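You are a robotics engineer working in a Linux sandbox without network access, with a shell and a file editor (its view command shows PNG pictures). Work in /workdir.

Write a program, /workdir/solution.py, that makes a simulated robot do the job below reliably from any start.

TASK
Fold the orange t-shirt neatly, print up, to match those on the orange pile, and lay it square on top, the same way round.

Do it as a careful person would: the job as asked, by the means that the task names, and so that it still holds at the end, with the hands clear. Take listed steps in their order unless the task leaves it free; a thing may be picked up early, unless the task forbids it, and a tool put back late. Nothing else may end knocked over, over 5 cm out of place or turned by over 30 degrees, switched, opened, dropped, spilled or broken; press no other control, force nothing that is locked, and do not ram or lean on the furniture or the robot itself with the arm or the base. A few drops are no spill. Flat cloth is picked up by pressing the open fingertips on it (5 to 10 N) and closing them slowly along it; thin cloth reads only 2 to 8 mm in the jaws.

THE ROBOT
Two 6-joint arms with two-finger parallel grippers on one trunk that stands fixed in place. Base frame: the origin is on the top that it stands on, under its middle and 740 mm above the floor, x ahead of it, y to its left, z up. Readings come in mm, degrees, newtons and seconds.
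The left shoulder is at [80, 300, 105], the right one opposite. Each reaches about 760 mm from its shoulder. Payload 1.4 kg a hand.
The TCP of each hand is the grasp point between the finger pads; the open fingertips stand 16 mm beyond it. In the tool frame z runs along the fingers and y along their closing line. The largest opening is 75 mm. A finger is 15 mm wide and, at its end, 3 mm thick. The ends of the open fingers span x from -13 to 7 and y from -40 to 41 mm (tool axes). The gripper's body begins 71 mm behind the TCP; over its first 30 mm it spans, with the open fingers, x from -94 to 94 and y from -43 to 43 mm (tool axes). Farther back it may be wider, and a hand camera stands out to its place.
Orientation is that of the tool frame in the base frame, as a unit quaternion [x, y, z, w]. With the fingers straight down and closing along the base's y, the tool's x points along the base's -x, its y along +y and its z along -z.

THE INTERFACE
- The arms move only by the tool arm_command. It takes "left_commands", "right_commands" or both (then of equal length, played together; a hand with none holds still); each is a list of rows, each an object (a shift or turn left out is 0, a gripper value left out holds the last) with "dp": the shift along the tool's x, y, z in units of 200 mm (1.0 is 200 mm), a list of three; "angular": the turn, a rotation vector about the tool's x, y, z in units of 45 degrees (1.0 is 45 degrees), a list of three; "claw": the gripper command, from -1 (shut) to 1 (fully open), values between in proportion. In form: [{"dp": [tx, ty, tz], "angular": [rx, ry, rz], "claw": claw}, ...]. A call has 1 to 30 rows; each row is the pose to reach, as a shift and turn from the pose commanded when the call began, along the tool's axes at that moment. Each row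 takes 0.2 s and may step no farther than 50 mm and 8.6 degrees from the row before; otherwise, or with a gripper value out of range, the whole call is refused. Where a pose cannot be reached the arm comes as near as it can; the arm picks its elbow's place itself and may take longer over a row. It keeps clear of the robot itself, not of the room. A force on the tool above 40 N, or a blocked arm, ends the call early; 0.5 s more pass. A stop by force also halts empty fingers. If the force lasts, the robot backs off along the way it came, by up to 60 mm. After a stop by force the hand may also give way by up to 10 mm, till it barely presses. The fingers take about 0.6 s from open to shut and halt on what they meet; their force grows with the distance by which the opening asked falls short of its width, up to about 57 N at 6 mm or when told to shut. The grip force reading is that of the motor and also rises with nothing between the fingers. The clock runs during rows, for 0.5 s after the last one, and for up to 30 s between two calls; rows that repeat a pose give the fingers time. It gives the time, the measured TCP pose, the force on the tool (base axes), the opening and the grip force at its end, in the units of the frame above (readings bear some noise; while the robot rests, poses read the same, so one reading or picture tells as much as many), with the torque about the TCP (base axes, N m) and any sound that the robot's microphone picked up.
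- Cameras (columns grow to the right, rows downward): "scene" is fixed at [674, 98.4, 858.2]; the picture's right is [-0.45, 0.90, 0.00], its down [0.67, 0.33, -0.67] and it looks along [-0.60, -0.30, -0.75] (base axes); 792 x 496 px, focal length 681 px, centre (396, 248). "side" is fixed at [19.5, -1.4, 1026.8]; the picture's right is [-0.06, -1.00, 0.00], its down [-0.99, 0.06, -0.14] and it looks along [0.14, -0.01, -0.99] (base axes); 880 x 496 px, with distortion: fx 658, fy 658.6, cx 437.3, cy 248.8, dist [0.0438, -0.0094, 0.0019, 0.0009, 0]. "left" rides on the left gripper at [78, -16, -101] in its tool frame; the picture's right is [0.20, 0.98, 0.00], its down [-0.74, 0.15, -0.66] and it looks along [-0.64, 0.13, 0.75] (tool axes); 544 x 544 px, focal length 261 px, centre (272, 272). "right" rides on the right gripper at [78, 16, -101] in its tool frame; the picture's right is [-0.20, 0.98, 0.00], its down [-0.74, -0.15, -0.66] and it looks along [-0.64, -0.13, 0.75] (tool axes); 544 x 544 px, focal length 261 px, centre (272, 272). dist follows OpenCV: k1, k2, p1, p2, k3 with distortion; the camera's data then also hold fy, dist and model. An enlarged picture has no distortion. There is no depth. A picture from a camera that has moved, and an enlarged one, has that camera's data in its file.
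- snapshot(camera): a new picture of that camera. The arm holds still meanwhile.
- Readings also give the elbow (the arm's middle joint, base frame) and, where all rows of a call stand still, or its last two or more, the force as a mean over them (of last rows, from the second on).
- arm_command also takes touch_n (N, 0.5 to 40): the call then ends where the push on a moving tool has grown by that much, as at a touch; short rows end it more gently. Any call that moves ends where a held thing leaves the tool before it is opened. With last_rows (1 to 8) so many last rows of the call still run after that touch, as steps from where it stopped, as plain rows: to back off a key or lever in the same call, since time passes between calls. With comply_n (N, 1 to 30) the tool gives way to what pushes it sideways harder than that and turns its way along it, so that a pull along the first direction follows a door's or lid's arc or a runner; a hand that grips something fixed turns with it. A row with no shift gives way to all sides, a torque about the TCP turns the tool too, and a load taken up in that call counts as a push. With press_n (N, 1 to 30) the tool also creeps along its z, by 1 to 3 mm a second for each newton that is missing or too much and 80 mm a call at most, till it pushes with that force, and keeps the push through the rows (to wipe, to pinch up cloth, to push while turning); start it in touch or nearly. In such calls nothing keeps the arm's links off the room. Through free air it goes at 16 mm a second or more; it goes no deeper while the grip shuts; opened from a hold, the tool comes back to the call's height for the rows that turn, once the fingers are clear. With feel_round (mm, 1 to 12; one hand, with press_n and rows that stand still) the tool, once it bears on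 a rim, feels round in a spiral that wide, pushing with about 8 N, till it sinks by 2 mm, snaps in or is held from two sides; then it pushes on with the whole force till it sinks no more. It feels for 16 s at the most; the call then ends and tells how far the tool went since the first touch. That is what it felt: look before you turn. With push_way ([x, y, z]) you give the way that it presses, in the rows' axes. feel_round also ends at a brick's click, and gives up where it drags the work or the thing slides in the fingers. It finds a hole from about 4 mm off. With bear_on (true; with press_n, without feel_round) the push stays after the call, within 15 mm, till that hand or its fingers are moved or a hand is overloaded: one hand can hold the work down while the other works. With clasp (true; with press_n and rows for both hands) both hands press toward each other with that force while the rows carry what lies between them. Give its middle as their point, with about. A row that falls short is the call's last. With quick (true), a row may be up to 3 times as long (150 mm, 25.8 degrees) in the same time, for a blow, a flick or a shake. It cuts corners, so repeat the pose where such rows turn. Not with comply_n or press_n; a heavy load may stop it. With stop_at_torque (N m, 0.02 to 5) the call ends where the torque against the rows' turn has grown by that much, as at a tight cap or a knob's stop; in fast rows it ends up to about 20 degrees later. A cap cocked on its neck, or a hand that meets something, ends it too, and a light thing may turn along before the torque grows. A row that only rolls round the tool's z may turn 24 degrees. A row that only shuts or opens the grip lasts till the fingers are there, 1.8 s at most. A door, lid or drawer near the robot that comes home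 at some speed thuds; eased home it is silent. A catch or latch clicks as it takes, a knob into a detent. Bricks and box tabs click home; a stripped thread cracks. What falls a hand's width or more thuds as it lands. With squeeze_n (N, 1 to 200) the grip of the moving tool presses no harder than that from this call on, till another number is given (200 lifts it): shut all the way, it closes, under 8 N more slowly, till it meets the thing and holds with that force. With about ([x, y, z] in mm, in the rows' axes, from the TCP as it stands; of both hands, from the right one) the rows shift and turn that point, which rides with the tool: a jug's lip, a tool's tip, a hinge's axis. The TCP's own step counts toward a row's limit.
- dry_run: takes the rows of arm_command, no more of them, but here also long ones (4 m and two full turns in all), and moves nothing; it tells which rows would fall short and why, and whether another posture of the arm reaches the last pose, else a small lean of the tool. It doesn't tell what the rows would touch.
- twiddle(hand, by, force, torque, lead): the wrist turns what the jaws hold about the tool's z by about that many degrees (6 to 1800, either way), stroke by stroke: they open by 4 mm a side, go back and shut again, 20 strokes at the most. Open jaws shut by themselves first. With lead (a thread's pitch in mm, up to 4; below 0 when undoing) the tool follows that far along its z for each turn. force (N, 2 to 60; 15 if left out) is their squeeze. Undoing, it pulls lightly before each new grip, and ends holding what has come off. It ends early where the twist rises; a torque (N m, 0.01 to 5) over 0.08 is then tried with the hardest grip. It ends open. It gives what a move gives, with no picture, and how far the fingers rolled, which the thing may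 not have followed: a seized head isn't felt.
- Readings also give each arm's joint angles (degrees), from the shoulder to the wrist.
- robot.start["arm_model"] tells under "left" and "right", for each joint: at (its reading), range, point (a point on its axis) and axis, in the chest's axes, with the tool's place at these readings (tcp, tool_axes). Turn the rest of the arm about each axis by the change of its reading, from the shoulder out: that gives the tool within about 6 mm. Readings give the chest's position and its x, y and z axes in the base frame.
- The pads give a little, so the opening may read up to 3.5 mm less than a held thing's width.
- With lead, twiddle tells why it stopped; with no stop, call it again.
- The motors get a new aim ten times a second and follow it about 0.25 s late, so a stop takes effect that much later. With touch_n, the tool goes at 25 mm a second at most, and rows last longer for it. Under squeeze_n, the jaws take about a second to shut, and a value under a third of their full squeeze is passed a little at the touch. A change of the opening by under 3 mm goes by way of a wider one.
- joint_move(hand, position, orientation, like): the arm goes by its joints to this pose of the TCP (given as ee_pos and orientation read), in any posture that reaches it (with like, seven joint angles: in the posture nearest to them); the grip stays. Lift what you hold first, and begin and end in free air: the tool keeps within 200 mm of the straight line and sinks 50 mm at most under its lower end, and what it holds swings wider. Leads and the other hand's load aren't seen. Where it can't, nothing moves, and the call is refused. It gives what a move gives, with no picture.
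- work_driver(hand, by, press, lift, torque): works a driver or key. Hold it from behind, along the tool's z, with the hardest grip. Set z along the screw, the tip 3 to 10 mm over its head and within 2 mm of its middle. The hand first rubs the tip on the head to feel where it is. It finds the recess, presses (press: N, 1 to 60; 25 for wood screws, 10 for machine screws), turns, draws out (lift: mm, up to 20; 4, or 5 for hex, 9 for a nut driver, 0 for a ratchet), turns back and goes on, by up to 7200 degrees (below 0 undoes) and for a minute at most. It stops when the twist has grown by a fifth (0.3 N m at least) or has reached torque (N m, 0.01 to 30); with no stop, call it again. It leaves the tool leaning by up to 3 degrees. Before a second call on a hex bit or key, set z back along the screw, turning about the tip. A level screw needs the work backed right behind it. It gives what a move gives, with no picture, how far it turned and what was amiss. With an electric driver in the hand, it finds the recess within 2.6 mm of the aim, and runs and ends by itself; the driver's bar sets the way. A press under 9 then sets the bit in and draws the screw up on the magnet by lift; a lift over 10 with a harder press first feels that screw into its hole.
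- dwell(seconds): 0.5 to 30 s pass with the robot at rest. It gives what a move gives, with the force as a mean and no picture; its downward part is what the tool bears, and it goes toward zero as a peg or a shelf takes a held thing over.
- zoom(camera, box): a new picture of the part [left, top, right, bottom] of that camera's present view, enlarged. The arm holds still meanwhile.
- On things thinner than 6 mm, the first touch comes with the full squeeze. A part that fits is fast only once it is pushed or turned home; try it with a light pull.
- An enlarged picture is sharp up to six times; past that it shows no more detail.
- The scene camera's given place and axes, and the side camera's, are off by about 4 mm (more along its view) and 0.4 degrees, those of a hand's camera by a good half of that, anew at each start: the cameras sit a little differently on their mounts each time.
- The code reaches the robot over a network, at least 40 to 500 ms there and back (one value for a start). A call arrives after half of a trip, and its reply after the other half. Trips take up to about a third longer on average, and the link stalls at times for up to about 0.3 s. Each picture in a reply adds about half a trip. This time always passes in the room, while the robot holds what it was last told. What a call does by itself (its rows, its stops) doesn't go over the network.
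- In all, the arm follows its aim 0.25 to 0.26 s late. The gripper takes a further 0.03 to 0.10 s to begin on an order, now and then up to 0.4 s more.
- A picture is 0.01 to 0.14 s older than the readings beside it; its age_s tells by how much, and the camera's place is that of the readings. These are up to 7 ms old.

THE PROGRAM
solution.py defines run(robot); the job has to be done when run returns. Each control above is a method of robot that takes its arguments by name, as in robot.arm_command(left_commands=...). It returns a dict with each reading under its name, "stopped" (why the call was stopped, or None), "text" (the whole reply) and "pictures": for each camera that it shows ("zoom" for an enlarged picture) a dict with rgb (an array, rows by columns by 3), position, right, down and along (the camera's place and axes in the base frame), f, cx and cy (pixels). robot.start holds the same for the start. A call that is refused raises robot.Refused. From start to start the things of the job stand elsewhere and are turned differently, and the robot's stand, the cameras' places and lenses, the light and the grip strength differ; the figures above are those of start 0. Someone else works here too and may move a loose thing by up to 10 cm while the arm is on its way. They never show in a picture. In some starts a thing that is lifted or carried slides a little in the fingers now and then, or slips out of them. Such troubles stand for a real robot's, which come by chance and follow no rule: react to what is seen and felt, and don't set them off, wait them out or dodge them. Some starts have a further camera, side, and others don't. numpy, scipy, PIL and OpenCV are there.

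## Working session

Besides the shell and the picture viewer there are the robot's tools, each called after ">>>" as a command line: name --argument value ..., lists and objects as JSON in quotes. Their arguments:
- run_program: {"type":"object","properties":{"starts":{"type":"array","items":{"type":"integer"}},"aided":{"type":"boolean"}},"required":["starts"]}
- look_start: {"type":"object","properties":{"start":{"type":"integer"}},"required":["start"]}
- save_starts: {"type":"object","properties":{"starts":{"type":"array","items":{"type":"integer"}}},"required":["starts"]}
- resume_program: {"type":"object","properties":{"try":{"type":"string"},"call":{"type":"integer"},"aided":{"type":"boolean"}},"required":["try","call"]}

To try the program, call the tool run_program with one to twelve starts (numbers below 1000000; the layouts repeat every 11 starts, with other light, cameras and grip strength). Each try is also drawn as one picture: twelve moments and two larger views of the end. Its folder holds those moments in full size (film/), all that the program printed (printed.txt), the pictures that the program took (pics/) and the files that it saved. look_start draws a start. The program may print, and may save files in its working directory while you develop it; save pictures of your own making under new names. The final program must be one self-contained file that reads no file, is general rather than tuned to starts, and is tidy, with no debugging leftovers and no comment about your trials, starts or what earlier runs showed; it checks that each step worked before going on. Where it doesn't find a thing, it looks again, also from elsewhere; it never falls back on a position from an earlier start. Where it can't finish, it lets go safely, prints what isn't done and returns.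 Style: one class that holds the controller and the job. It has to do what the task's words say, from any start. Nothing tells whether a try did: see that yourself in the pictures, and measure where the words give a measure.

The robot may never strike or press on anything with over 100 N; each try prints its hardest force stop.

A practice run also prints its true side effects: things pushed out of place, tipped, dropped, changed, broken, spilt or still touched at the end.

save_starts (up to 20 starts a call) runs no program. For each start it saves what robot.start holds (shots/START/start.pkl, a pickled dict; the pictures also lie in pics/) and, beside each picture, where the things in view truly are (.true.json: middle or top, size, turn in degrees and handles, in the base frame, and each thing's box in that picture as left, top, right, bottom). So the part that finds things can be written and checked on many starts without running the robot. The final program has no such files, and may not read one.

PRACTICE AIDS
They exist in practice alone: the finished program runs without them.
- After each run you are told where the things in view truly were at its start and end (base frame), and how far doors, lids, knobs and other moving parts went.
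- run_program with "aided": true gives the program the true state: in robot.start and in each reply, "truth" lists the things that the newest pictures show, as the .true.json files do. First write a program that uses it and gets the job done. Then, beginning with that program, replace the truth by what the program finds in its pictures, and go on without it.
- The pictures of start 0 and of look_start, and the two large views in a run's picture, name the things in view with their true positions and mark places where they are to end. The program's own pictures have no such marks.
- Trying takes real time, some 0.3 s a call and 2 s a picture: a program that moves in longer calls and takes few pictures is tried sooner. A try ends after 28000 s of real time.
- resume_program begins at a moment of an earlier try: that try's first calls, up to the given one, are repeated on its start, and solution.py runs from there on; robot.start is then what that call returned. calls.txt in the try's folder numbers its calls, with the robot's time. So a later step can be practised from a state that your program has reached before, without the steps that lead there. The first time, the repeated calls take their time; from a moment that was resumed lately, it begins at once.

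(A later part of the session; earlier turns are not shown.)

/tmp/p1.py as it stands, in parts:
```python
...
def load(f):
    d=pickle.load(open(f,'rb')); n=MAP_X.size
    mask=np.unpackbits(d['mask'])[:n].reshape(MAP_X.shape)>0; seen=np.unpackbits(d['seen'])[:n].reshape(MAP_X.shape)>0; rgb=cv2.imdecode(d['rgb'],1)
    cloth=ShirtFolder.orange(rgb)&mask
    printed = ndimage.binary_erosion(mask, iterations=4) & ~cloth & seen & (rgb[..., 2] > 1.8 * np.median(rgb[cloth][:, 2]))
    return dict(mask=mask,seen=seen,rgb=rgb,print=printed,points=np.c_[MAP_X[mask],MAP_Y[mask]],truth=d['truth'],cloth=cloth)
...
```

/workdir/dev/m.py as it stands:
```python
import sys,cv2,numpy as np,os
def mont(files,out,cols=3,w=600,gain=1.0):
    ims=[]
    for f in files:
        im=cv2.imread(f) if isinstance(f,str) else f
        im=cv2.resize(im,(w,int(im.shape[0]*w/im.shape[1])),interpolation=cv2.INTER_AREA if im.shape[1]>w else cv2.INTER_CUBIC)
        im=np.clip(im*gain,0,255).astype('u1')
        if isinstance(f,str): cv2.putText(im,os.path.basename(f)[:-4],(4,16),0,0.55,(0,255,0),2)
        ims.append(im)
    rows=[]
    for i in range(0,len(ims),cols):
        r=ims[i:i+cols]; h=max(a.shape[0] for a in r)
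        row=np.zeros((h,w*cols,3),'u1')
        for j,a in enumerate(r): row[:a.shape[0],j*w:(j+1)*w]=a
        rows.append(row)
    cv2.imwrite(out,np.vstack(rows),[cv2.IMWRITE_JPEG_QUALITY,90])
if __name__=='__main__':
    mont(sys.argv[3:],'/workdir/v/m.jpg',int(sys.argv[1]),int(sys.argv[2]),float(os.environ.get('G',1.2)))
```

>>> run_program --starts '[22,23,24,25,26,27,28,29,30,31,32,18]' --aided true

```text
start 22: the program ran to its end; ended at 624 s after 331 calls; force stops 0; side effects: none; picture: runs/033_start22/film.png
truly, at the start (base frame, mm): orange t-shirt middle [146.0, 12.0, 30.0], its own corners (two of the hem, then the upper outer ends) [[224.0, -6.0, 2.0], [156.0, 41.0, 4.0], [154.0, 98.0, 1.0], [205.0, -75.0, 1.0]], the middle of its top edge [46.0, 32.0, 9.0], 18% lying open; folded orange t-shirt middle [196.0, 516.0, 10.0], turned 88.0 degrees
truly, at the end (base frame, mm): orange t-shirt middle [226.0, 525.0, 54.0], its own corners (two of the hem, then the upper outer ends) [[129.0, 435.0, 47.0], [214.0, 476.0, 47.0], [215.0, 470.0, 43.0], [174.0, 544.0, 53.0]], the middle of its top edge [85.0, 521.0, 44.0], 29% lying open; folded orange t-shirt middle [207.0, 510.0, 31.0], turned 90.0 degrees; folded orange t-shirt middle [204.0, 512.0, 10.0], turned 90.0 degrees
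Trouble 163: prepare a move ended early (it fell short)
t 623.4
Not done: the shirt does not lie square on the pile.

start 23: the program ran to its end; ended at 418 s after 193 calls; force stops 0; side effects: club tee is still touched; picture: runs/033_start23/film.png
truly, at the start (base frame, mm): orange t-shirt middle [162.0, -102.0, 30.0], its own corners (two of the hem, then the upper outer ends) [[82.0, -91.0, 2.0], [154.0, -132.0, 4.0], [160.0, -189.0, 1.0], [96.0, -20.0, 1.0]], the middle of its top edge [263.0, -115.0, 9.0], 18% lying open; folded orange t-shirt middle [112.0, -540.0, 10.0], turned -63.0 degrees; folded orange t-shirt middle [106.0, -549.0, 31.0], turned -60.0 degrees
truly, at the end (base frame, mm): orange t-shirt middle [270.0, 22.0, 13.0], its own corners (two of the hem, then the upper outer ends) [[477.0, -125.0, 43.0], [426.0, 200.0, 39.0], [217.0, 274.0, 11.0], [231.0, -242.0, 8.0]], the middle of its top edge [247.0, 21.0, 10.0], 54% lying open
Trouble 228: prepare a move ended early (it fell short)
out of time

start 24: the program ran to its end; ended at 423 s after 262 calls; force stops 0; side effects: none; picture: runs/033_start24/film.png
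truly, at the start (base frame, mm): orange t-shirt middle [183.0, -132.0, 30.0], its own corners (two of the hem, then the upper outer ends) [[120.0, -82.0, 2.0], [161.0, -153.0, 4.0], [137.0, -205.0, 1.0], [168.0, -28.0, 1.0]], the middle of its top edge [264.0, -194.0, 9.0], 18% lying open; folded orange t-shirt middle [134.0, -554.0, 10.0], turned -89.0 degrees; folded orange t-shirt middle [123.0, -561.0, 31.0], turned -87.0 degrees
truly, at the end (base frame, mm): orange t-shirt middle [117.0, -567.0, 54.0], its own corners (two of the hem, then the upper outer ends) [[204.0, -495.0, 49.0], [172.0, -554.0, 56.0], [177.0, -558.0, 42.0], [105.0, -602.0, 62.0]], the middle of its top edge [257.0, -550.0, 39.0], 32% lying open; folded orange t-shirt middle [134.0, -556.0, 31.0], turned -86.0 degrees; folded orange t-shirt middle [145.0, -553.0, 10.0], turned -88.0 degrees
t 422.3
Not done: the shirt does not lie square on the pile.

start 25: the program ran to its end; ended at 417 s after 220 calls; force stops 0; side effects: club tee is still touched; picture: runs/033_start25/film.png
truly, at the start (base frame, mm): orange t-shirt middle [195.0, -38.0, 30.0], its own corners (two of the hem, then the upper outer ends) [[123.0, -3.0, 2.0], [179.0, -64.0, 4.0], [167.0, -120.0, 1.0], [158.0, 60.0, 1.0]], the middle of its top edge [288.0, -81.0, 9.0], 17% lying open; folded orange t-shirt middle [202.0, -584.0, 10.0], turned -105.0 degrees; folded orange t-shirt middle [192.0, -582.0, 31.0], turned -103.0 degrees
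truly, at the end (base frame, mm): orange t-shirt middle [281.0, -43.0, 15.0], its own corners (two of the hem, then the upper outer ends) [[380.0, 6.0, 26.0], [240.0, 226.0, 2.0], [402.0, 102.0, 38.0], [228.0, -276.0, 48.0]], the middle of its top edge [382.0, -167.0, 4.0], 41% lying open; folded orange t-shirt middle [202.0, -584.0, 10.0], turned -105.0 degrees; folded orange t-shirt middle [192.0, -582.0, 31.0], turned -103.0 degrees
Trouble 140: prepare a move ended early (it fell short)
Trouble 228: prepare a move ended early (it fell short)
Trouble 326: prepare the shirt did not fold neatly in half
out of time

start 26: the program ran to its end; ended at 540 s after 328 calls; force stops 0; side effects: none; picture: runs/033_start26/film.png
truly, at the start (base frame, mm): orange t-shirt middle [198.0, 67.0, 30.0], its own corners (two of the hem, then the upper outer ends) [[278.0, 77.0, 2.0], [198.0, 98.0, 4.0], [178.0, 151.0, 1.0], [282.0, 4.0, 1.0]], the middle of its top edge [97.0, 53.0, 9.0], 17% lying open; folded orange t-shirt middle [271.0, 509.0, 31.0], turned 92.0 degrees; folded orange t-shirt middle [263.0, 504.0, 10.0], turned 89.0 degrees; flash card pack middle [319.0, -685.0, 9.0], turned 97.0 degrees
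truly, at the end (base frame, mm): orange t-shirt middle [287.0, 484.0, 55.0], its own corners (two of the hem, then the upper outer ends) [[198.0, 403.0, 46.0], [194.0, 500.0, 51.0], [277.0, 455.0, 42.0], [240.0, 478.0, 58.0]], the middle of its top edge [160.0, 501.0, 37.0], 28% lying open; folded orange t-shirt middle [287.0, 500.0, 31.0], turned 85.0 degrees
Trouble 163: prepare the shirt did not fold neatly in half
t 539.4
Not done: the shirt does not lie square on the pile.

start 27: the program ran to its end; ended at 409 s after 222 calls; force stops 0; side effects: club tee is still touched; picture: runs/033_start27/film.png
truly, at the start (base frame, mm): orange t-shirt middle [221.0, -67.0, 30.0], its own corners (two of the hem, then the upper outer ends) [[142.0, -79.0, 2.0], [222.0, -98.0, 4.0], [244.0, -150.0, 1.0], [135.0, -7.0, 1.0]], the middle of its top edge [322.0, -50.0, 9.0], 18% lying open; folded orange t-shirt middle [193.0, -545.0, 10.0], turned -62.0 degrees; folded orange t-shirt middle [187.0, -554.0, 31.0], turned -59.0 degrees
truly, at the end (base frame, mm): orange t-shirt middle [262.0, 2.0, 10.0], its own corners (two of the hem, then the upper outer ends) [[485.0, 146.0, 48.0], [481.0, -170.0, 48.0], [169.0, -245.0, 5.0], [174.0, 218.0, 16.0]], the middle of its top edge [219.0, 17.0, 6.0], 71% lying open
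Trouble 202: prepare a move ended early (it fell short)
out of time

start 28: the program ran to its end; ended at 420 s after 210 calls; force stops 0; side effects: club tee is still touched; picture: runs/033_start28/film.png
truly, at the start (base frame, mm): orange t-shirt middle [213.0, -55.0, 30.0], its own corners (two of the hem, then the upper outer ends) [[132.0, -50.0, 2.0], [207.0, -85.0, 4.0], [218.0, -141.0, 1.0], [141.0, 22.0, 1.0]], the middle of its top edge [315.0, -59.0, 9.0], 18% lying open; folded orange t-shirt middle [217.0, -523.0, 10.0], turned -77.0 degrees; folded orange t-shirt middle [207.0, -536.0, 31.0], turned -74.0 degrees
truly, at the end (base frame, mm): orange t-shirt middle [282.0, 29.0, 13.0], its own corners (two of the hem, then the upper outer ends) [[227.0, -246.0, 11.0], [385.0, -7.0, 19.0], [201.0, 255.0, 30.0], [403.0, -132.0, 21.0]], the middle of its top edge [394.0, 146.0, 3.0], 44% lying open; folded orange t-shirt middle [217.0, -523.0, 10.0], turned -77.0 degrees; folded orange t-shirt middle [207.0, -536.0, 31.0], turned -74.0 degrees
Trouble 137: prepare a move ended early (it fell short)
Trouble 250: prepare a move ended early (it fell short)
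Trouble 346: prepare a move ended early (it fell short)
out of time

start 29: the program ran to its end; ended at 448 s after 214 calls; force stops 0; side effects: club tee is still touched; picture: runs/033_start29/film.png
truly, at the start (base frame, mm): orange t-shirt middle [207.0, -116.0, 30.0], its own corners (two of the hem, then the upper outer ends) [[134.0, -82.0, 2.0], [191.0, -142.0, 4.0], [180.0, -198.0, 1.0], [169.0, -19.0, 1.0]], the middle of its top edge [301.0, -158.0, 9.0], 18% lying open; folded orange t-shirt middle [248.0, -518.0, 10.0], turned -93.0 degrees; folded orange t-shirt middle [240.0, -520.0, 31.0], turned -91.0 degrees
truly, at the end (base frame, mm): orange t-shirt middle [321.0, 30.0, 21.0], its own corners (two of the hem, then the upper outer ends) [[318.0, 5.0, 2.0], [361.0, -206.0, 41.0], [245.0, -162.0, 7.0], [329.0, 286.0, 57.0]], the middle of its top edge [285.0, 71.0, 2.0], 38% lying open; folded orange t-shirt middle [248.0, -518.0, 10.0], turned -93.0 degrees; folded orange t-shirt middle [240.0, -520.0, 31.0], turned -91.0 degrees
Trouble 103: prepare the shirt slipped from a hand
Trouble 373: prepare a move ended early (it fell short)
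out of time

start 30: the program ran to its end; ended at 555 s after 295 calls; force stops 0; side effects: none; picture: runs/033_start30/film.png
truly, at the start (base frame, mm): orange t-shirt middle [135.0, -49.0, 30.0], its own corners (two of the hem, then the upper outer ends) [[72.0, 1.0, 2.0], [113.0, -70.0, 4.0], [89.0, -122.0, 1.0], [120.0, 55.0, 1.0]], the middle of its top edge [216.0, -111.0, 9.0], 18% lying open; folded orange t-shirt middle [186.0, -492.0, 10.0], turned -76.0 degrees; folded orange t-shirt middle [176.0, -505.0, 31.0], turned -73.0 degrees
truly, at the end (base frame, mm): orange t-shirt middle [166.0, -526.0, 52.0], its own corners (two of the hem, then the upper outer ends) [[234.0, -468.0, 47.0], [288.0, -547.0, 48.0], [161.0, -505.0, 49.0], [198.0, -540.0, 53.0]], the middle of its top edge [276.0, -501.0, 48.0], 30% lying open; folded orange t-shirt middle [167.0, -513.0, 31.0], turned -75.0 degrees; folded orange t-shirt middle [181.0, -500.0, 10.0], turned -75.0 degrees
t 554.1
Not done: the shirt does not lie square on the pile.

start 31: the program ran to its end; ended at 411 s after 180 calls; force stops 0; side effects: club tee is still touched; picture: runs/033_start31/film.png
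truly, at the start (base frame, mm): orange t-shirt middle [231.0, -126.0, 30.0], its own corners (two of the hem, then the upper outer ends) [[152.0, -138.0, 2.0], [232.0, -157.0, 4.0], [254.0, -209.0, 1.0], [145.0, -66.0, 1.0]], the middle of its top edge [332.0, -109.0, 9.0], 18% lying open; folded orange t-shirt middle [121.0, -565.0, 10.0], turned -113.0 degrees; folded orange t-shirt middle [111.0, -567.0, 31.0], turned -110.0 degrees
truly, at the end (base frame, mm): orange t-shirt middle [264.0, 26.0, 15.0], its own corners (two of the hem, then the upper outer ends) [[128.0, -125.0, 5.0], [119.0, 146.0, 31.0], [362.0, 160.0, 43.0], [390.0, -180.0, 16.0]], the middle of its top edge [421.0, 80.0, 2.0], 53% lying open
out of time

start 32: the program ran to its end; ended at 402 s after 211 calls; force stops 0; side effects: club tee is still touched; picture: runs/033_start32/film.png
truly, at the start (base frame, mm): orange t-shirt middle [189.0, -148.0, 30.0], its own corners (two of the hem, then the upper outer ends) [[115.0, -117.0, 2.0], [174.0, -175.0, 4.0], [165.0, -232.0, 1.0], [147.0, -52.0, 1.0]], the middle of its top edge [284.0, -187.0, 9.0], 18% lying open; folded orange t-shirt middle [186.0, -527.0, 10.0], turned -62.0 degrees; folded orange t-shirt middle [180.0, -536.0, 31.0], turned -60.0 degrees
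truly, at the end (base frame, mm): orange t-shirt middle [210.0, 57.0, 16.0], its own corners (two of the hem, then the upper outer ends) [[153.0, -154.0, 14.0], [137.0, 162.0, 47.0], [181.0, 212.0, 28.0], [448.0, -32.0, 49.0]], the middle of its top edge [255.0, 176.0, 10.0], 50% lying open
Trouble 144: prepare a move ended early (it fell short)
Trouble 307: prepare the shirt did not fold neatly in half
out of time

start 18: the program ran to its end; ended at 513 s after 299 calls; force stops 0; side effects: none; picture: runs/033_start18/film.png
truly, at the start (base frame, mm): orange t-shirt middle [207.0, -116.0, 30.0], its own corners (two of the hem, then the upper outer ends) [[134.0, -82.0, 2.0], [191.0, -142.0, 4.0], [180.0, -198.0, 1.0], [169.0, -19.0, 1.0]], the middle of its top edge [301.0, -158.0, 9.0], 18% lying open; folded orange t-shirt middle [248.0, -518.0, 10.0], turned -93.0 degrees; folded orange t-shirt middle [240.0, -520.0, 31.0], turned -91.0 degrees
truly, at the end (base frame, mm): orange t-shirt middle [214.0, -523.0, 55.0], its own corners (two of the hem, then the upper outer ends) [[310.0, -463.0, 54.0], [278.0, -516.0, 48.0], [298.0, -517.0, 46.0], [195.0, -541.0, 49.0]], the middle of its top edge [345.0, -500.0, 40.0], 31% lying open; folded orange t-shirt middle [227.0, -524.0, 31.0], turned -90.0 degrees; folded orange t-shirt middle [229.0, -526.0, 10.0], turned -93.0 degrees
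t 512.9
Not done: the shirt does not lie square on the pile.
```

```bash
cd /workdir; python3 dev/rect.py 4 runs/033_start{22,24,26,30,18}/z*_laid_side.pkl runs/033_start{22,24,26,30,18}/z*_end_side.pkl 2>&1 | tail -n 3; for s in 22 23 24 25 26 27 28 29 30 31 32 18; do echo == $s; grep -B1 -E "TROUBLE" runs/033_start$s/log.txt | grep -v -E "^--|TROUBLE" | cut -c1-420; grep -E "NOTE (laid|target)" runs/033_start$s/log.txt; done
```

```text
== 22
#78 hang_up/hang_up 18 t=163/1322 l[169, 159, 133] F[-3, 0, -2] w3.1 r[351, 138, 141] F[1, 2, 0] w5.1 ['left hand out of reach, approached as far as the arm can: row 3 (row 3: the arm would meet the other arm; short by 13.0 mm and 0.0 degrees)']
   NOTE target [307.1, 127.3, -177.4] -179.5
   NOTE laid [17.9, -11.4, 4.5] shift [-8.3, -12.2] overhang 28.1
== 23
#102 lay_across/lay_down 30 t=228/1606 l[187, 184, 517] F[0, -2, 2] w2.1 r[191, -185, 515] F[0, 2, 1] w2.5 ["left hand out of reach, approached as far as the arm can: row 7 (row 7: the arm can't take that pose from this posture; short by 3.0 mm and 6.0 degrees)", "right hand out of reach, approached as far as the arm can: row 7 (row 7: the arm can't take that pose from this posture; short by 3.0 mm and 6.0 degrees)"]
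== 24
   NOTE target [334.6, -136.9, 7.5] 8.4
   NOTE laid [34.2, -3.1, 1.3] shift [11.7, 0.3] overhang 19.9
== 25
#77 lay_across/lay_down 30 t=140/955 l[186, 183, 513] F[0, -2, 2] w2.1 r[184, -181, 514] F[0, 2, 2] w2.5 ["left hand out of reach, approached as far as the arm can: row 7 (row 7: the arm can't take that pose from this posture; short by 3.0 mm and 6.0 degrees)", "right hand out of reach, approached as far as the arm can: row 7 (row 7: the arm can't take that pose from this posture; short by 3.0 mm and 6.0 degrees)"]
#120 lay_across/lay_down 30 t=228/1650 l[170, 172, 494] F[0, -1, -1] w2.1 r[172, -173, 492] F[0, 1, -1] w3.0 ['left hand out of reach, approached as far as the arm can: row 11 (row 11: joint 6 at its end (1 is at the shoulder); short by 2.0 mm and 4.0 degrees)', 'right hand out of reach, approached as far as the arm can: row 11 (row 11: joint 6 at its end (1 is at the shoulder); short by 2.0 mm and 4.0 degrees)']
   STAGE half {'name': 'orange t-shirt', 'centre': [346.0, -97.0, 10.0], 'corners': [[181.0, -74.0, 9.0], [333.0, -313.0, 5.0], [519.0, 58.0, 8.0], [290.0, 143.0, 8.0]], 'top_z': 40.0, 'own_corners': [[243.0, -114.0, 5.0], [436.0, 101.0, 9.0], [281.0, 136.0, 7.0], [322.0, -287.0, 1.0]], 'lies_open': 0.52, 'neck': [203.0, -127.0, 8.0]}
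== 26
   STAGE half {'name': 'orange t-shirt', 'centre': [330.0, -184.0, 12.0], 'corners': [[454.0, -61.0, 16.0], [229.0, -65.0, 12.0], [171.0, -274.0, 13.0], [456.0, -289.0, 16.0]], 'top_z': 34.0, 'own_corners': [[283.0, -117.0, 2.0], [379.0, -105.0, 2.0], [367.0, -155.0, 1.0], [219.0, -156.0, 9.0]], 'lies_open': 0.37, 'neck': [369.0, -50.0, 2.0]}
   NOTE target [312.2, 105.7, -171.8] -174.1
   NOTE laid [25.2, 8.4, 6.6] shift [8.0, 4.9] overhang 20.5
== 27
#111 lay_across/lay_down 30 t=202/1415 l[185, 181, 513] F[0, 0, 1] w2.7 r[192, -187, 516] F[1, 0, 2] w3.9 ["left hand out of reach, approached as far as the arm can: row 7 (row 7: the arm can't take that pose from this posture; short by 3.0 mm and 6.0 degrees)", "right hand out of reach, approached as far as the arm can: row 7 (row 7: the arm can't take that pose from this posture; short by 3.0 mm and 6.0 degrees)"]
== 28
#77 lay_across/lay_down 30 t=137/928 l[184, 183, 517] F[0, -2, 2] w2.4 r[188, -186, 516] F[0, 3, 2] w3.7 ["left hand out of reach, approached as far as the arm can: row 7 (row 7: the arm can't take that pose from this posture; short by 3.0 mm and 9.0 degrees)", "right hand out of reach, approached as far as the arm can: row 7 (row 7: the arm can't take that pose from this posture; short by 4.0 mm and 9.0 degrees)"]
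#133 lay_across/lay_down 30 t=250/1836 l[183, 187, 434] F[0, 0, 4] w1.7 r[183, -187, 433] F[0, 1, 0] w3.4 ['left hand out of reach, approached as far as the arm can: row 8 (row 8: joint 5 at its end (1 is at the shoulder); short by 1.0 mm and 4.0 degrees)', 'right hand out of reach, approached as far as the arm can: row 8 (row 8: joint 5 at its end (1 is at the shoulder); short by 1.0 mm and 4.0 degrees)']
#177 lay_across/lay_down 30 t=346/2567 l[184, 190, 436] F[-1, 0, 2] w1.9 r[185, -190, 433] F[0, 0, 0] w2.7 ['left hand out of reach, approached as far as the arm can: row 8 (row 8: joint 4, 5 at its end (1 is at the shoulder); short by 3.0 mm and 7.0 degrees)', 'right hand out of reach, approached as far as the arm can: row 8 (row 8: joint 4, 5 at its end (1 is at the shoulder); short by 2.0 mm and 7.0 degrees)']
== 29
#53 hang_up/hang_up 18 t=103/655 l[384, 199, 524] F[-2, 0, -7] w0.7 r[392, -200, 541] F[-1, 2, -4] w3.3 
#183 lay_across/lay_down 30 t=373/2536 l[191, 183, 512] F[1, -2, 1] w3.0 r[181, -177, 515] F[0, 3, 2] w2.6 ["right hand out of reach, approached as far as the arm can: row 7 (row 7: the arm can't take that pose from this posture; short by 2.0 mm and 6.0 degrees)"]
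== 30
   NOTE target [316.0, -169.0, 21.7] 18.6
   NOTE laid [22.7, -14.9, 2.0] shift [3.3, -12.5] overhang 23.3
== 31
== 32
#76 lay_across/lay_down 30 t=144/942 l[186, 182, 521] F[0, -1, 1] w2.9 r[185, -181, 521] F[0, 2, 2] w1.7 ["left hand out of reach, approached as far as the arm can: row 7 (row 7: the arm can't take that pose from this posture; short by 3.0 mm and 6.0 degrees)", "right hand out of reach, approached as far as the arm can: row 7 (row 7: the arm can't take that pose from this posture; short by 3.0 mm and 6.0 degrees)"]
   STAGE half {'name': 'orange t-shirt', 'centre': [343.0, -78.0, 8.0], 'corners': [[183.0, -225.0, 12.0], [374.0, -278.0, 23.0], [512.0, 26.0, 15.0], [348.0, 134.0, 1.0]], 'top_z': 33.0, 'own_corners': [[243.0, -166.0, 2.0], [346.0, 100.0, 2.0], [325.0, 72.0, 5.0], [221.0, -229.0, 1.0]], 'lies_open': 0.52, 'neck': [210.0, -18.0, 2.0]}
== 18
   NOTE target [332.9, -154.6, 0.8] 3.3
   NOTE laid [28.0, 5.5, 4.4] shift [8.3, 4.8] overhang 19.5
```

View /workdir/v/m.jpg

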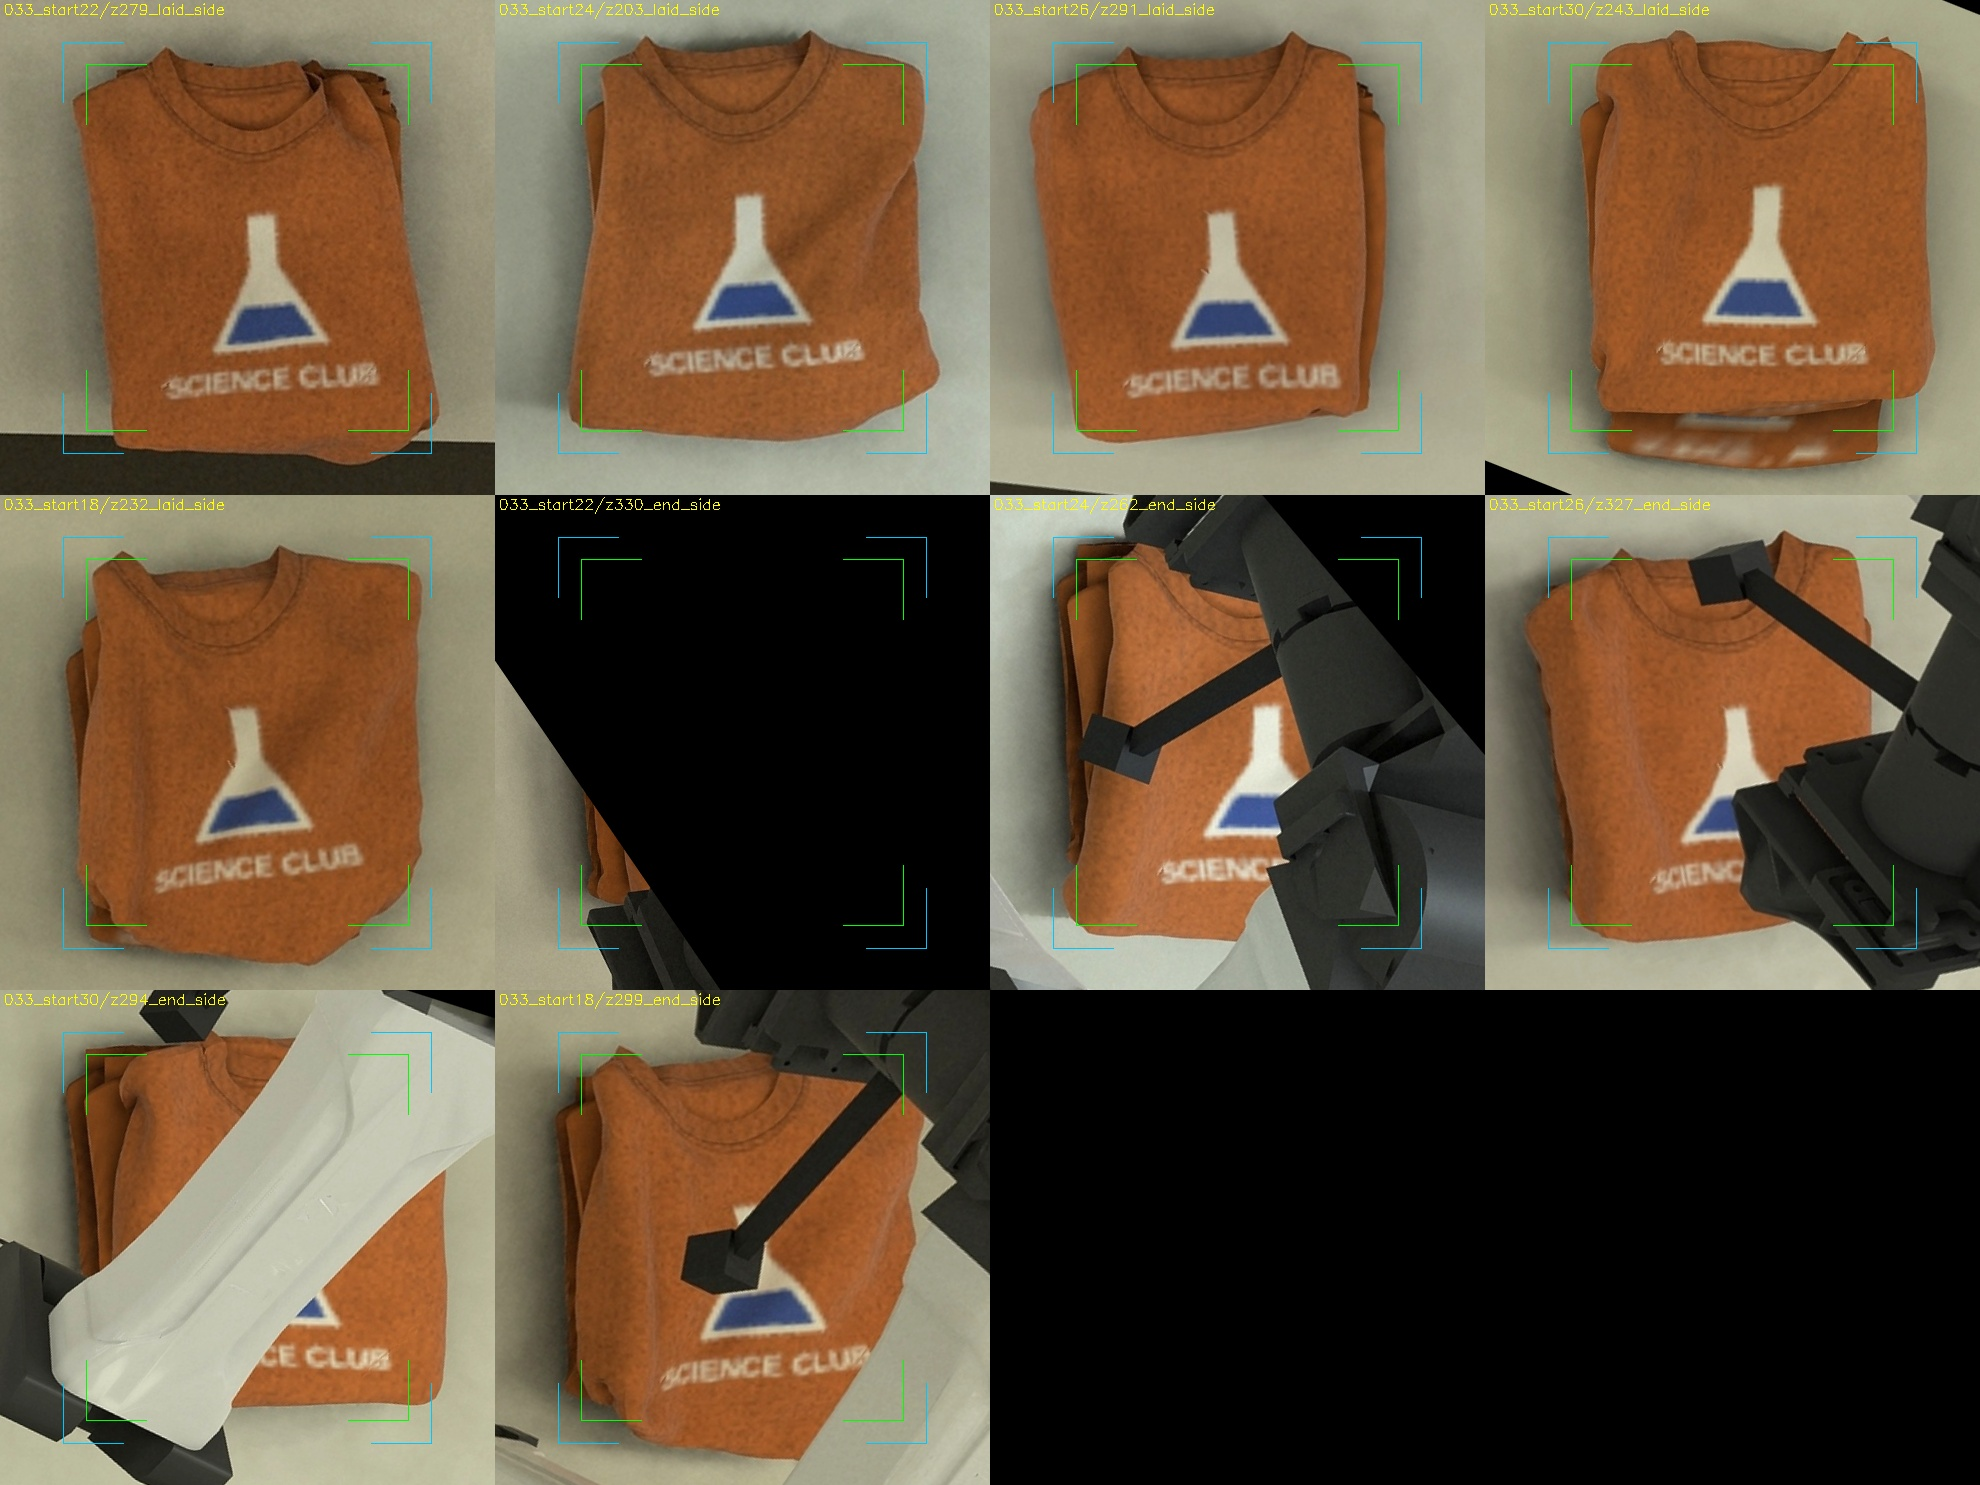

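```bash
cd /workdir; cat > dev/hist.py <<'EOF'
import sys,re
for d in sys.argv[1:]:
    out=[]; t=0
    for l in open(d+'/log.txt'):
        m=re.search(r' t=(\d+)/',l)
        if m: t=m.group(1)
        if l.startswith('   span'): out.append('s%d'%float(l.split()[1]))
        elif l.startswith('   look open_out'): out.append('[%dk p%d]'%(int(l.split()[3])/1000,int(l.split()[5])/100))
        elif l.startswith('   look take_ends'): out.append('te')
        elif l.startswith('   fit'):
            k,b,sl=map(float,l.split()[-3:]); out.append('f%.0f/%.0f/%.0f'%(k,b,sl) if b<45 else '')
        elif 'NOPINCH' in l: out.append('MISS')
        elif 'TROUBLE' in l: out.append('!!@%s\n      '%t)
        elif 'NOTE sides' in l: out.append('HALVE@%s'%t)
        elif 'NOTE measured' in l:
            v=l.split(']')[1].split(); out.append('M(%s %.0f..%.0f sd%s)'%(l.split(',')[2].split(']')[0],float(v[1]),float(v[2]),v[3]))
        elif 'NOTE laid' in l: out.append('LAID@%s'%t)
    print(d[-7:],' '.join(o for o in out if o))
EOF
python3 dev/hist.py runs/033_start*
```

```text
start18 [31k p0] te s474 [67k p0] s347 [102k p11] f132/27/98 s488 [88k p7] s493 [120k p0] f130/21/79 s360 [147k p12] f48/11/35 HALVE@186 s324 M( 207.3 -19..231 sd1.0) M( 265.2 -17..236 sd3.3) M( 624.8 -17..236 sd3.1) LAID@403
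start22 [30k p0] te te s503 [59k p1] s424 [119k p0] s328 [81k p9] f155/31/95 !!@163
       [91k p9] te te te s494 [93k p0] f17/24/48 s351 [133k p12] f14/12/36 HALVE@307 s334 M( 204.3 -15..232 sd0.6) M( 273.6 -11..244 sd1.2) M( 633.3 -12..243 sd1.1) LAID@530
start23 [30k p0] te te s408 [77k p0] s441 [79k p0] s565 [86k p0] f239/41/55 s545 [102k p0] f19/16/100 s361 [141k p0] f54/9/45 s368 !!@228
       [48k p0] s303 [60k p0] f256/41/82 s247 [46k p0] s420 [47k p0] s411 [134k p0] s541 [92k p0] s533 [103k p0] f179/21/72
start24 [30k p0] te s501 [86k p0] s303 [127k p12] f62/11/44 HALVE@95 s331 M( 202.6 -22..231 sd1.0) M( 273.1 -13..238 sd2.4) M( 633.3 -14..238 sd2.7) LAID@333
start25 [30k p0] te s436 [76k p2] s485 [113k p0] s541 [102k p0] f175/20/76 s358 [145k p0] f47/9/27 s368 !!@140
       [44k p0] te s422 [99k p0] f179/23/78 s351 [149k p0] f46/10/15 s356 !!@228
       [59k p0] s307 [105k p0] f152/31/46 s318 HALVE@283 s354 M( -26.4 -17..248 sd0.4) !!@326
       [91k p10] te s496 [52k p1] s548 [71k p0]
start26 [30k p0] te s481 [113k p0] f-1/30/96 s363 [144k p12] f39/13/30 HALVE@94 s324 M( 206.5 -16..235 sd0.9) M( 271.3 -15..249 sd2.7) !!@163
       [66k p12] te te s485 [96k p0] f38/15/84 s345 [143k p13] f19/9/40 HALVE@280 s315 M( 205.2 -20..227 sd1.0) M( 266.3 -17..231 sd0.7) M( 626.3 -17..231 sd0.7) LAID@485
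start27 [31k p0] te te te s442 [61k p0] s421 [101k p0] s542 [109k p0] f163/21/64 MISS [115k p0] s361 [136k p0] f42/10/46 s370 !!@202
       [34k p2] te te s508 [77k p0] s331 [96k p8] f119/14/115 s466 [68k p0] s332 [81k p1] f161/40/82 MISS [90k p1] te s450 [121k p0] f131/26/77
start28 [30k p0] te s450 [52k p0] s424 [94k p0] f195/33/79 s533 [113k p1] f147/21/71 s362 [149k p0] f30/14/32 s374 !!@137
       [50k p0] te te s501 [100k p4] f186/23/79 s368 [142k p0] f55/12/38 s378 !!@250
       [53k p0] te s497 [89k p0] f220/22/66 s371 [141k p0] f49/11/36 s385 !!@346
       [57k p0] te s516 [73k p0] f262/42/48
start29 [31k p0] te s444 [42k p0] s306 [94k p7] !!@103
       [50k p0] te s493 [70k p0] s290 [94k p0] s514 [96k p0] s519 [111k p0] f123/18/81 s344 [136k p0] f1/43/52 s557 [91k p0] s471 [126k p5] f102/24/80 [138k p5] s359 [143k p0] f52/14/32 s363 !!@373
       [31k p2] te te
start30 [30k p0] te s476 [53k p0] s410 [82k p6] s524 [120k p0] f13/29/92 MISS [125k p0] s362 [138k p12] f38/12/40 HALVE@195 s312 M( 203.5 -16..223 sd1.2) M( 279.9 -16..234 sd2.0) M( 639.8 -16..234 sd1.9) LAID@459
start31 [30k p0] te te te s527 [78k p0] s393 [62k p0] s506 [44k p1] s365 [45k p0] s512 [34k p0] [35k p0] te MISS te MISS [66k p1] te s463 [45k p0] s295 [92k p0] f135/41/88
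start32 [31k p0] te s450 [53k p5] s379 [98k p0] s530 [103k p0] f175/18/73 s360 [148k p0] f42/13/27 s369 !!@144
       [41k p0] s296 [80k p0] f209/17/58 s409 [67k p0] s432 [118k p6] f119/18/87 s347 [134k p0] f57/13/61 s352 HALVE@277 s303 M( -22.2 -21..254 sd1.0) !!@307
       [94k p11] s329 [57k p0] s396 [54k p0] s362 [91k p0] f168/36/67
```

```bash
cd /workdir; for s in 25 28 32 26; do grep -E "look (open_out|halve|measure)" -B3 runs/033_start$s/log.txt | grep -E "^#|   T " | tail -n 0; ls runs/033_start$s/v*.png | xargs -n1 basename | tr '\n' ' '; echo; done; grep -E "^   T|fit " runs/033_start28/log.txt | sed -n 8,16p | cut -c1-150
```

```text
v015_open_out.png v023_take_ends.png v033_open_out.png v046_open_out.png v060_open_out.png v073_open_out.png v086_open_out.png v094_take_ends.png v103_open_out.png v116_open_out.png v129_open_out.png v138_open_out.png v147_halve.png v168_measure.png v178_open_out.png v186_take_ends.png v195_open_out.png v214_open_out.png 
v015_open_out.png v023_take_ends.png v033_open_out.png v046_open_out.png v060_open_out.png v073_open_out.png v086_open_out.png v094_take_ends.png v105_take_ends.png v116_open_out.png v129_open_out.png v142_open_out.png v150_take_ends.png v160_open_out.png v173_open_out.png v186_open_out.png v194_take_ends.png v204_open_out.png 
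v015_open_out.png v023_take_ends.png v032_open_out.png v045_open_out.png v059_open_out.png v072_open_out.png v085_open_out.png v094_open_out.png v107_open_out.png v119_open_out.png v132_open_out.png v141_halve.png v159_measure.png v169_open_out.png v178_open_out.png v192_open_out.png v205_open_out.png 
v015_open_out.png v023_take_ends.png v034_open_out.png v047_open_out.png v052_halve.png v070_measure.png v099_measure.png v109_open_out.png v117_take_ends.png v128_take_ends.png v138_open_out.png v151_open_out.png v156_halve.png v174_measure.png v203_measure.png v255_measure.png 
   fit 180 [498.0, 11.1, 183.5] 147.0 21.4 71.4
   T [[143, -172, 44], [135, 163, 45], [449, 218, 4], [383, -245, 6]] [540, -43, 4] 0.8 50.0
   fit 180 [547.6, -24.4, 178.4] 30.4 14.4 31.5
   TROUBLE prepare a move ended early (it fell short)
   T [[392, -152, 15], [376, 131, 16], [304, 128, 1], [379, -162, 2]] [357, -4, 2] 0.3 73.0
   T [[356, -319, 29], [366, -131, 1], [288, 78, 1], [332, -304, 25]] [307, -131, 11] 0.3 112.0
   T [[376, -98, 2], [334, 49, 10], [309, 288, 57], [341, -126, 1]] [235, 89, 2] 0.3 71.0
   T [[457, -143, 2], [467, 196, 10], [199, 241, 45], [206, -243, 36]] [245, 4, 2] 0.5 64.0
   fit 180 [490.0, 20.5, 178.8] 185.7 22.8 79.0
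```

```bash
cd /workdir/runs; python3 ../dev/m.py 4 480 033_start25/v073_open_out.png 033_start25/v138_open_out.png 033_start25/v147_halve.png 033_start25/v168_measure.png 033_start32/v072_open_out.png 033_start32/v132_open_out.png 033_start32/v141_halve.png 033_start32/v159_measure.png 033_start28/v073_open_out.png 033_start26/v052_halve.png 033_start26/v070_measure.png 033_start26/v099_measure.png
```

```text
(no output)
```

View /workdir/v/m.jpg

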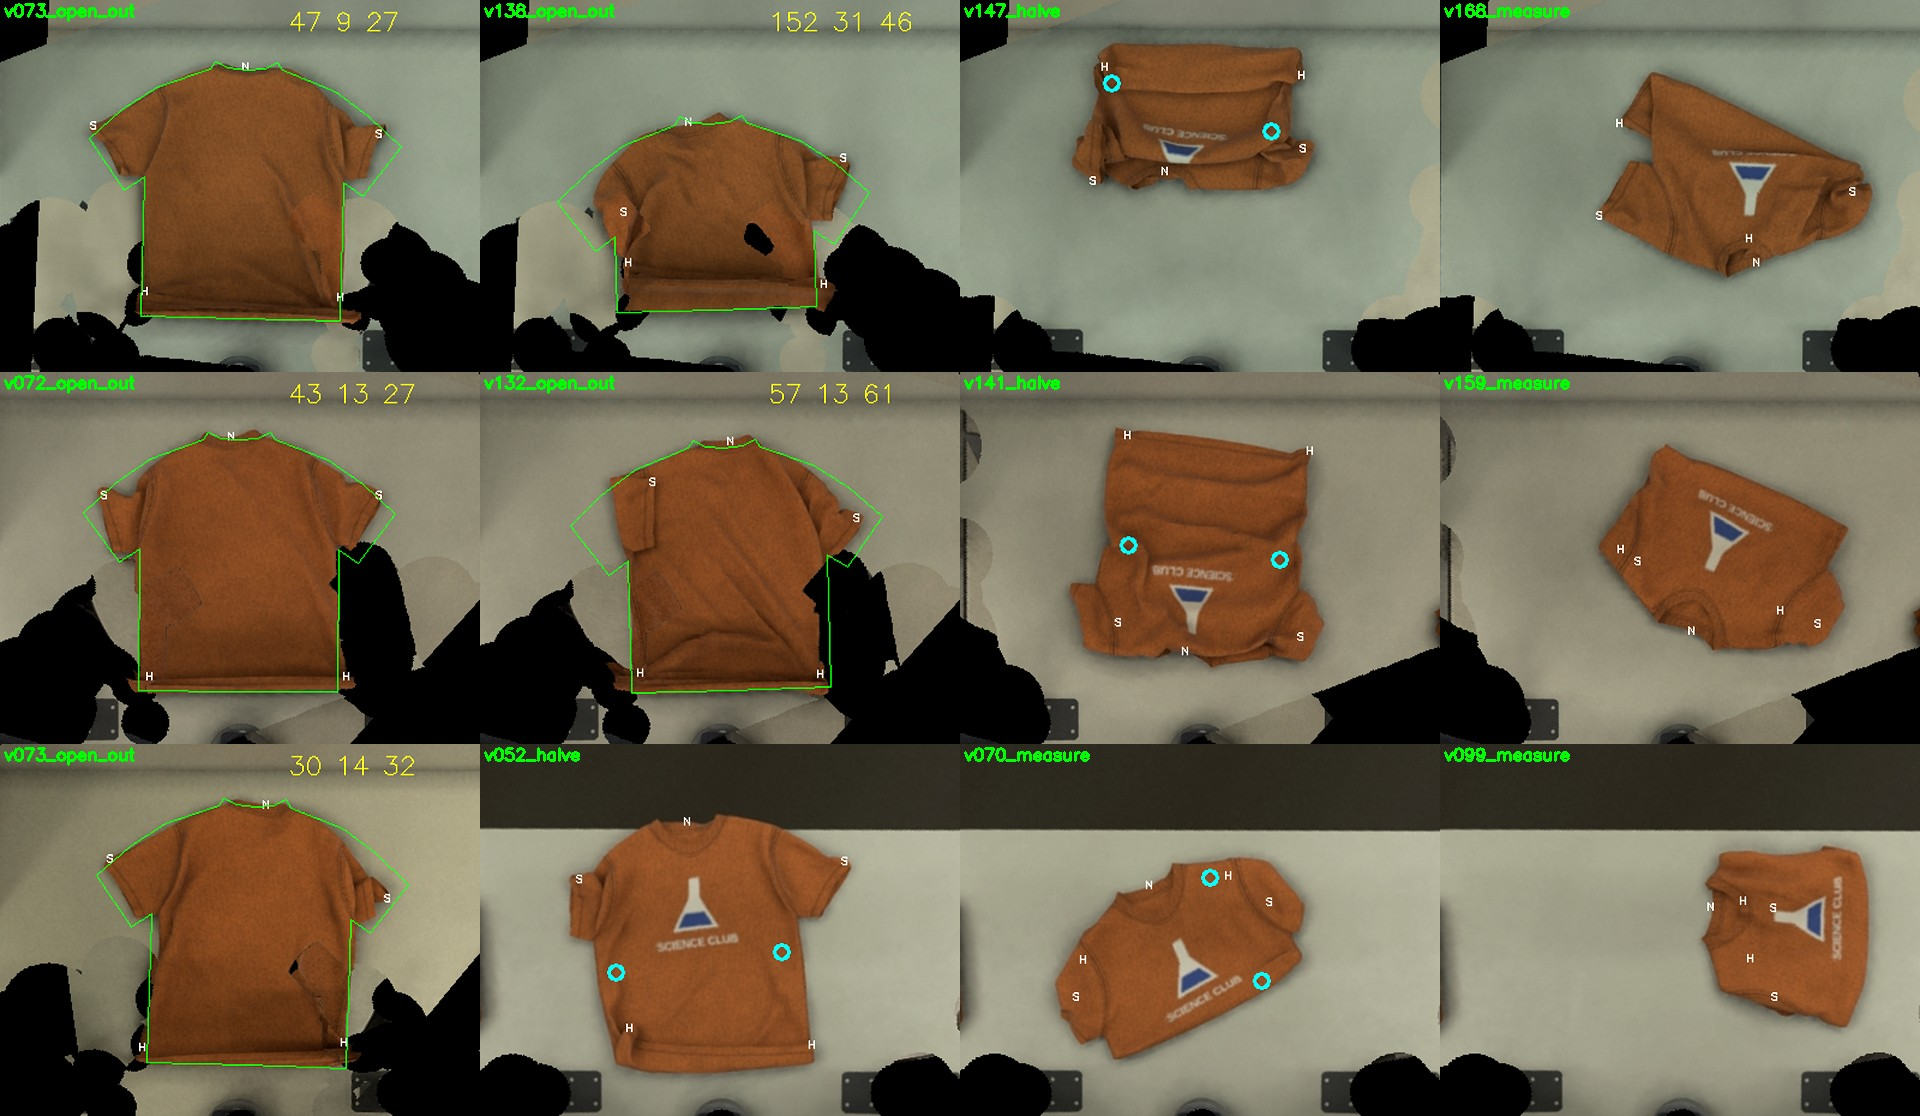

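```bash
cd /workdir; cat > dev/fin.py <<'EOF'
import sys,pickle,glob,re,numpy as np
tw=lambda a:np.array([np.cos(np.radians(a)),np.sin(np.radians(a))])
for d in sys.argv[1:]:
    for f in sorted(glob.glob(d+'/z*_laid_side.pkl')+glob.glob(d+'/z*_end_side.pkl')):
        q=pickle.load(open(f,'rb')); p=q['piles'].get(True); t=q['truth']
        if not p or not t: continue
        a=p['yaw']+90; R=np.array([tw(a),tw(a+90)]); g=lambda x:np.int_((np.array(x)[...,:2]-p['centre'][:2])@R.T).tolist()
        print(f[5:-9],np.int_(p['centre'][:2]),a,'neck',g(t['neck']),'own',g(t['own_corners']),'ext',g(t['corners']),'top',t['top_z'])
EOF
python3 dev/fin.py runs/033_start{22,24,26,30,18}; for s in 22 24 26 30 18; do grep -E "NOTE target" -A1 runs/033_start$s/log.txt;  grep -E "NOTE hold" runs/033_start$s/log.txt | sed 's/np.float64//g; s/array//g' | sed -E 's/([0-9]\.[0-9])[0-9]+/\1/g' | cut -c1-260; done
```

```text
033_start22/z279_laid [310 130] 181.0 neck [119, -2] own [[78, 85], [-7, 45], [-7, 51], [31, -23]] ext [[-128, 87], [-119, -118], [114, -69], [97, 117]] top 80.0
033_start22/z330_end [207 510] 180.0 neck [122, -10] own [[77, 75], [-7, 34], [-8, 40], [33, -33]] ext [[-132, 71], [-112, -134], [119, -72], [95, 107]] top 76.0
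033_start24/z203_laid [ 328 -136] 8.0 neck [127, 5] own [[80, 64], [46, 6], [50, 1], [-23, -38]] ext [[-117, 116], [-96, -119], [112, -122], [120, 88]] top 85.0
033_start24/z262_end [ 134 -556] 4.0 neck [123, -2] own [[74, 55], [38, 0], [42, -4], [-32, -43]] ext [[-123, 113], [-105, -124], [109, -123], [115, 80]] top 84.0
033_start26/z291_laid [313 112] 186.0 neck [126, 13] own [[81, 110], [92, 12], [7, 47], [45, 29]] ext [[-122, 100], [-97, -74], [127, -75], [102, 131]] top 94.0
033_start26/z327_end [287 500] 175.0 neck [126, 10] own [[80, 104], [92, 8], [6, 45], [44, 26]] ext [[-124, 91], [-96, -78], [128, -79], [100, 126]] top 92.0
033_start30/z243_laid [ 308 -172] 19.0 neck [115, -12] own [[82, 29], [114, -59], [1, 11], [29, -31]] ext [[-119, 88], [-101, -121], [135, -101], [110, 93]] top 81.0
033_start30/z294_end [ 167 -513] 15.0 neck [108, -16] own [[76, 26], [108, -64], [-3, 9], [22, -34]] ext [[-123, 86], [-119, -112], [129, -108], [106, 88]] top 81.0
033_start18/z232_laid [ 338 -154] 0.0 neck [119, 25] own [[85, 62], [53, 8], [73, 7], [-30, -17]] ext [[-105, -98], [108, -116], [112, 103], [-120, 90]] top 83.0
033_start18/z299_end [ 227 -524] 0.0 neck [118, 24] own [[83, 61], [51, 8], [71, 7], [-32, -17]] ext [[-108, -98], [105, -118], [111, 102], [-122, 90]] top 83.0
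   NOTE target [307.1, 127.3, -177.4] -179.5
   slabs [[295, 131, -177], [309, 129, -179]] believed [306.6, 125.9, -177.4]
   NOTE hold {'line': ([330.7, -40.0, 384.2]), 'side': -1, 'left': {'along': (82.5), 'spare': (1.7), 'error': ([1.4, 9.4]), 'yaw': (-359.9)}, 'right': {'along': (-104.8), 'spare': (1.7), 'error': ([ 2.6, -1.0]), 'yaw': (-359.9)}}
   NOTE hold {'line': ([ 243.2, -163.6,  813.3]), 'side': 1, 'left': {'along': (84.8), 'spare': (-1.4), 'error': ([6.3, 4.9]), 'yaw': (-899.9)}, 'right': {'along': (-107.7), 'spare': (-1.2), 'error': ([-2.9, -7.4 ]), 'yaw': (-899.9)}}
   NOTE target [334.6, -136.9, 7.5] 8.4
   slabs [[322, -135, 5], [328, -136, 8]] believed [322.4, -141.0, 7.5]
   NOTE hold {'line': ([323.7, -52.2 , 382.5]), 'side': -1, 'left': {'along': (85.8), 'spare': (1.4), 'error': ([ 5.1, -1.5]), 'yaw': (-359.9)}, 'right': {'along': (-108.8), 'spare': (0.3), 'error': ([ 6.9, -4.9]), 'yaw': (-360.0)}}
   NOTE hold {'line': ([253.6, 154.5, 813.3]), 'side': 1, 'left': {'along': (84.3), 'spare': (-1.9), 'error': ([-3.7, -0.6]), 'yaw': (-899.9)}, 'right': {'along': (-106.3), 'spare': (-1.0), 'error': ([ 3.3, -5.7]), 'yaw': (-720.0)}}
   NOTE target [312.2, 105.7, -171.8] -174.1
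   slabs [[302, 111, -173], [313, 112, -174]] believed [311.5, 112.5, -171.8]
   NOTE hold {'line': ([341.8, -54.2, 386.4]), 'side': -1, 'left': {'along': (82.2), 'spare': (4.8), 'error': ([-4.4,  1.2]), 'yaw': (-359.9)}, 'right': {'along': (-102.2), 'spare': (-0.1), 'error': ([-20.8 , -13.9]), 'yaw': (-364.0)}}
   NOTE hold {'line': ([334.0, -41.5, 385.1]), 'side': -1, 'left': {'along': (83.3), 'spare': (2.0), 'error': ([-2.2,  1.8]), 'yaw': (-352.0)}, 'right': {'along': (-102.4), 'spare': (-1.1), 'error': ([-19.2, -13.4]), 'yaw': (-364.0)}}
   NOTE hold {'line': ([ 253.6, -165.3,  806.3]), 'side': 1, 'left': {'along': (82.1), 'spare': (-1.2), 'error': ([-2.3,  2.7]), 'yaw': (-900.0)}, 'right': {'along': (-103.9), 'spare': (-2.0), 'error': ([-0.7,  4.5]), 'yaw': (-899.9)}}
   NOTE target [316.0, -169.0, 21.7] 18.6
   slabs [[285, -189, 18], [308, -172, 19]] believed [313.3, -164.0, 21.7]
   NOTE hold {'line': ([339.8 , -79.3, 383.5]), 'side': -1, 'left': {'along': (86.9), 'spare': (7.6), 'error': ([ -1.1, -16.3]), 'yaw': (-360.0)}, 'right': {'along': (-98.0), 'spare': (0.1), 'error': ([ -4.8, -19.5]), 'yaw': (-364.0)}}
   NOTE hold {'line': ([264.4, 126.2, 819.7 ]), 'side': 1, 'left': {'along': (82.4), 'spare': (-10.5), 'error': ([-1.6, -5.5]), 'yaw': (-900.0)}, 'right': {'along': (-105.6), 'spare': (-2.0), 'error': ([-20.1, -17.0]), 'yaw': (-720.0)}}
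   NOTE target [332.9, -154.6, 0.8] 3.3
   slabs [[326, -145, 4], [336, -154, 3]] believed [337.8, -146.3, 0.8]
   NOTE hold {'line': ([343.7, -45.8, 387.2]), 'side': -1, 'left': {'along': (85.4), 'spare': (4.3), 'error': ([ 1.5 , 16.1]), 'yaw': (-356.0)}, 'right': {'along': (-101.2), 'spare': (1.1), 'error': ([-22.7,  -7.4]), 'yaw': (-363.9)}}
   NOTE hold {'line': ([253.1, 153.3, 804.8]), 'side': 1, 'left': {'along': (83.3), 'spare': (-1.2), 'error': ([0.8, 2.2]), 'yaw': (-720.0)}, 'right': {'along': (-107.2), 'spare': (-6.1), 'error': ([-22.3 ,  -4.1]), 'yaw': (-720.0)}}
```

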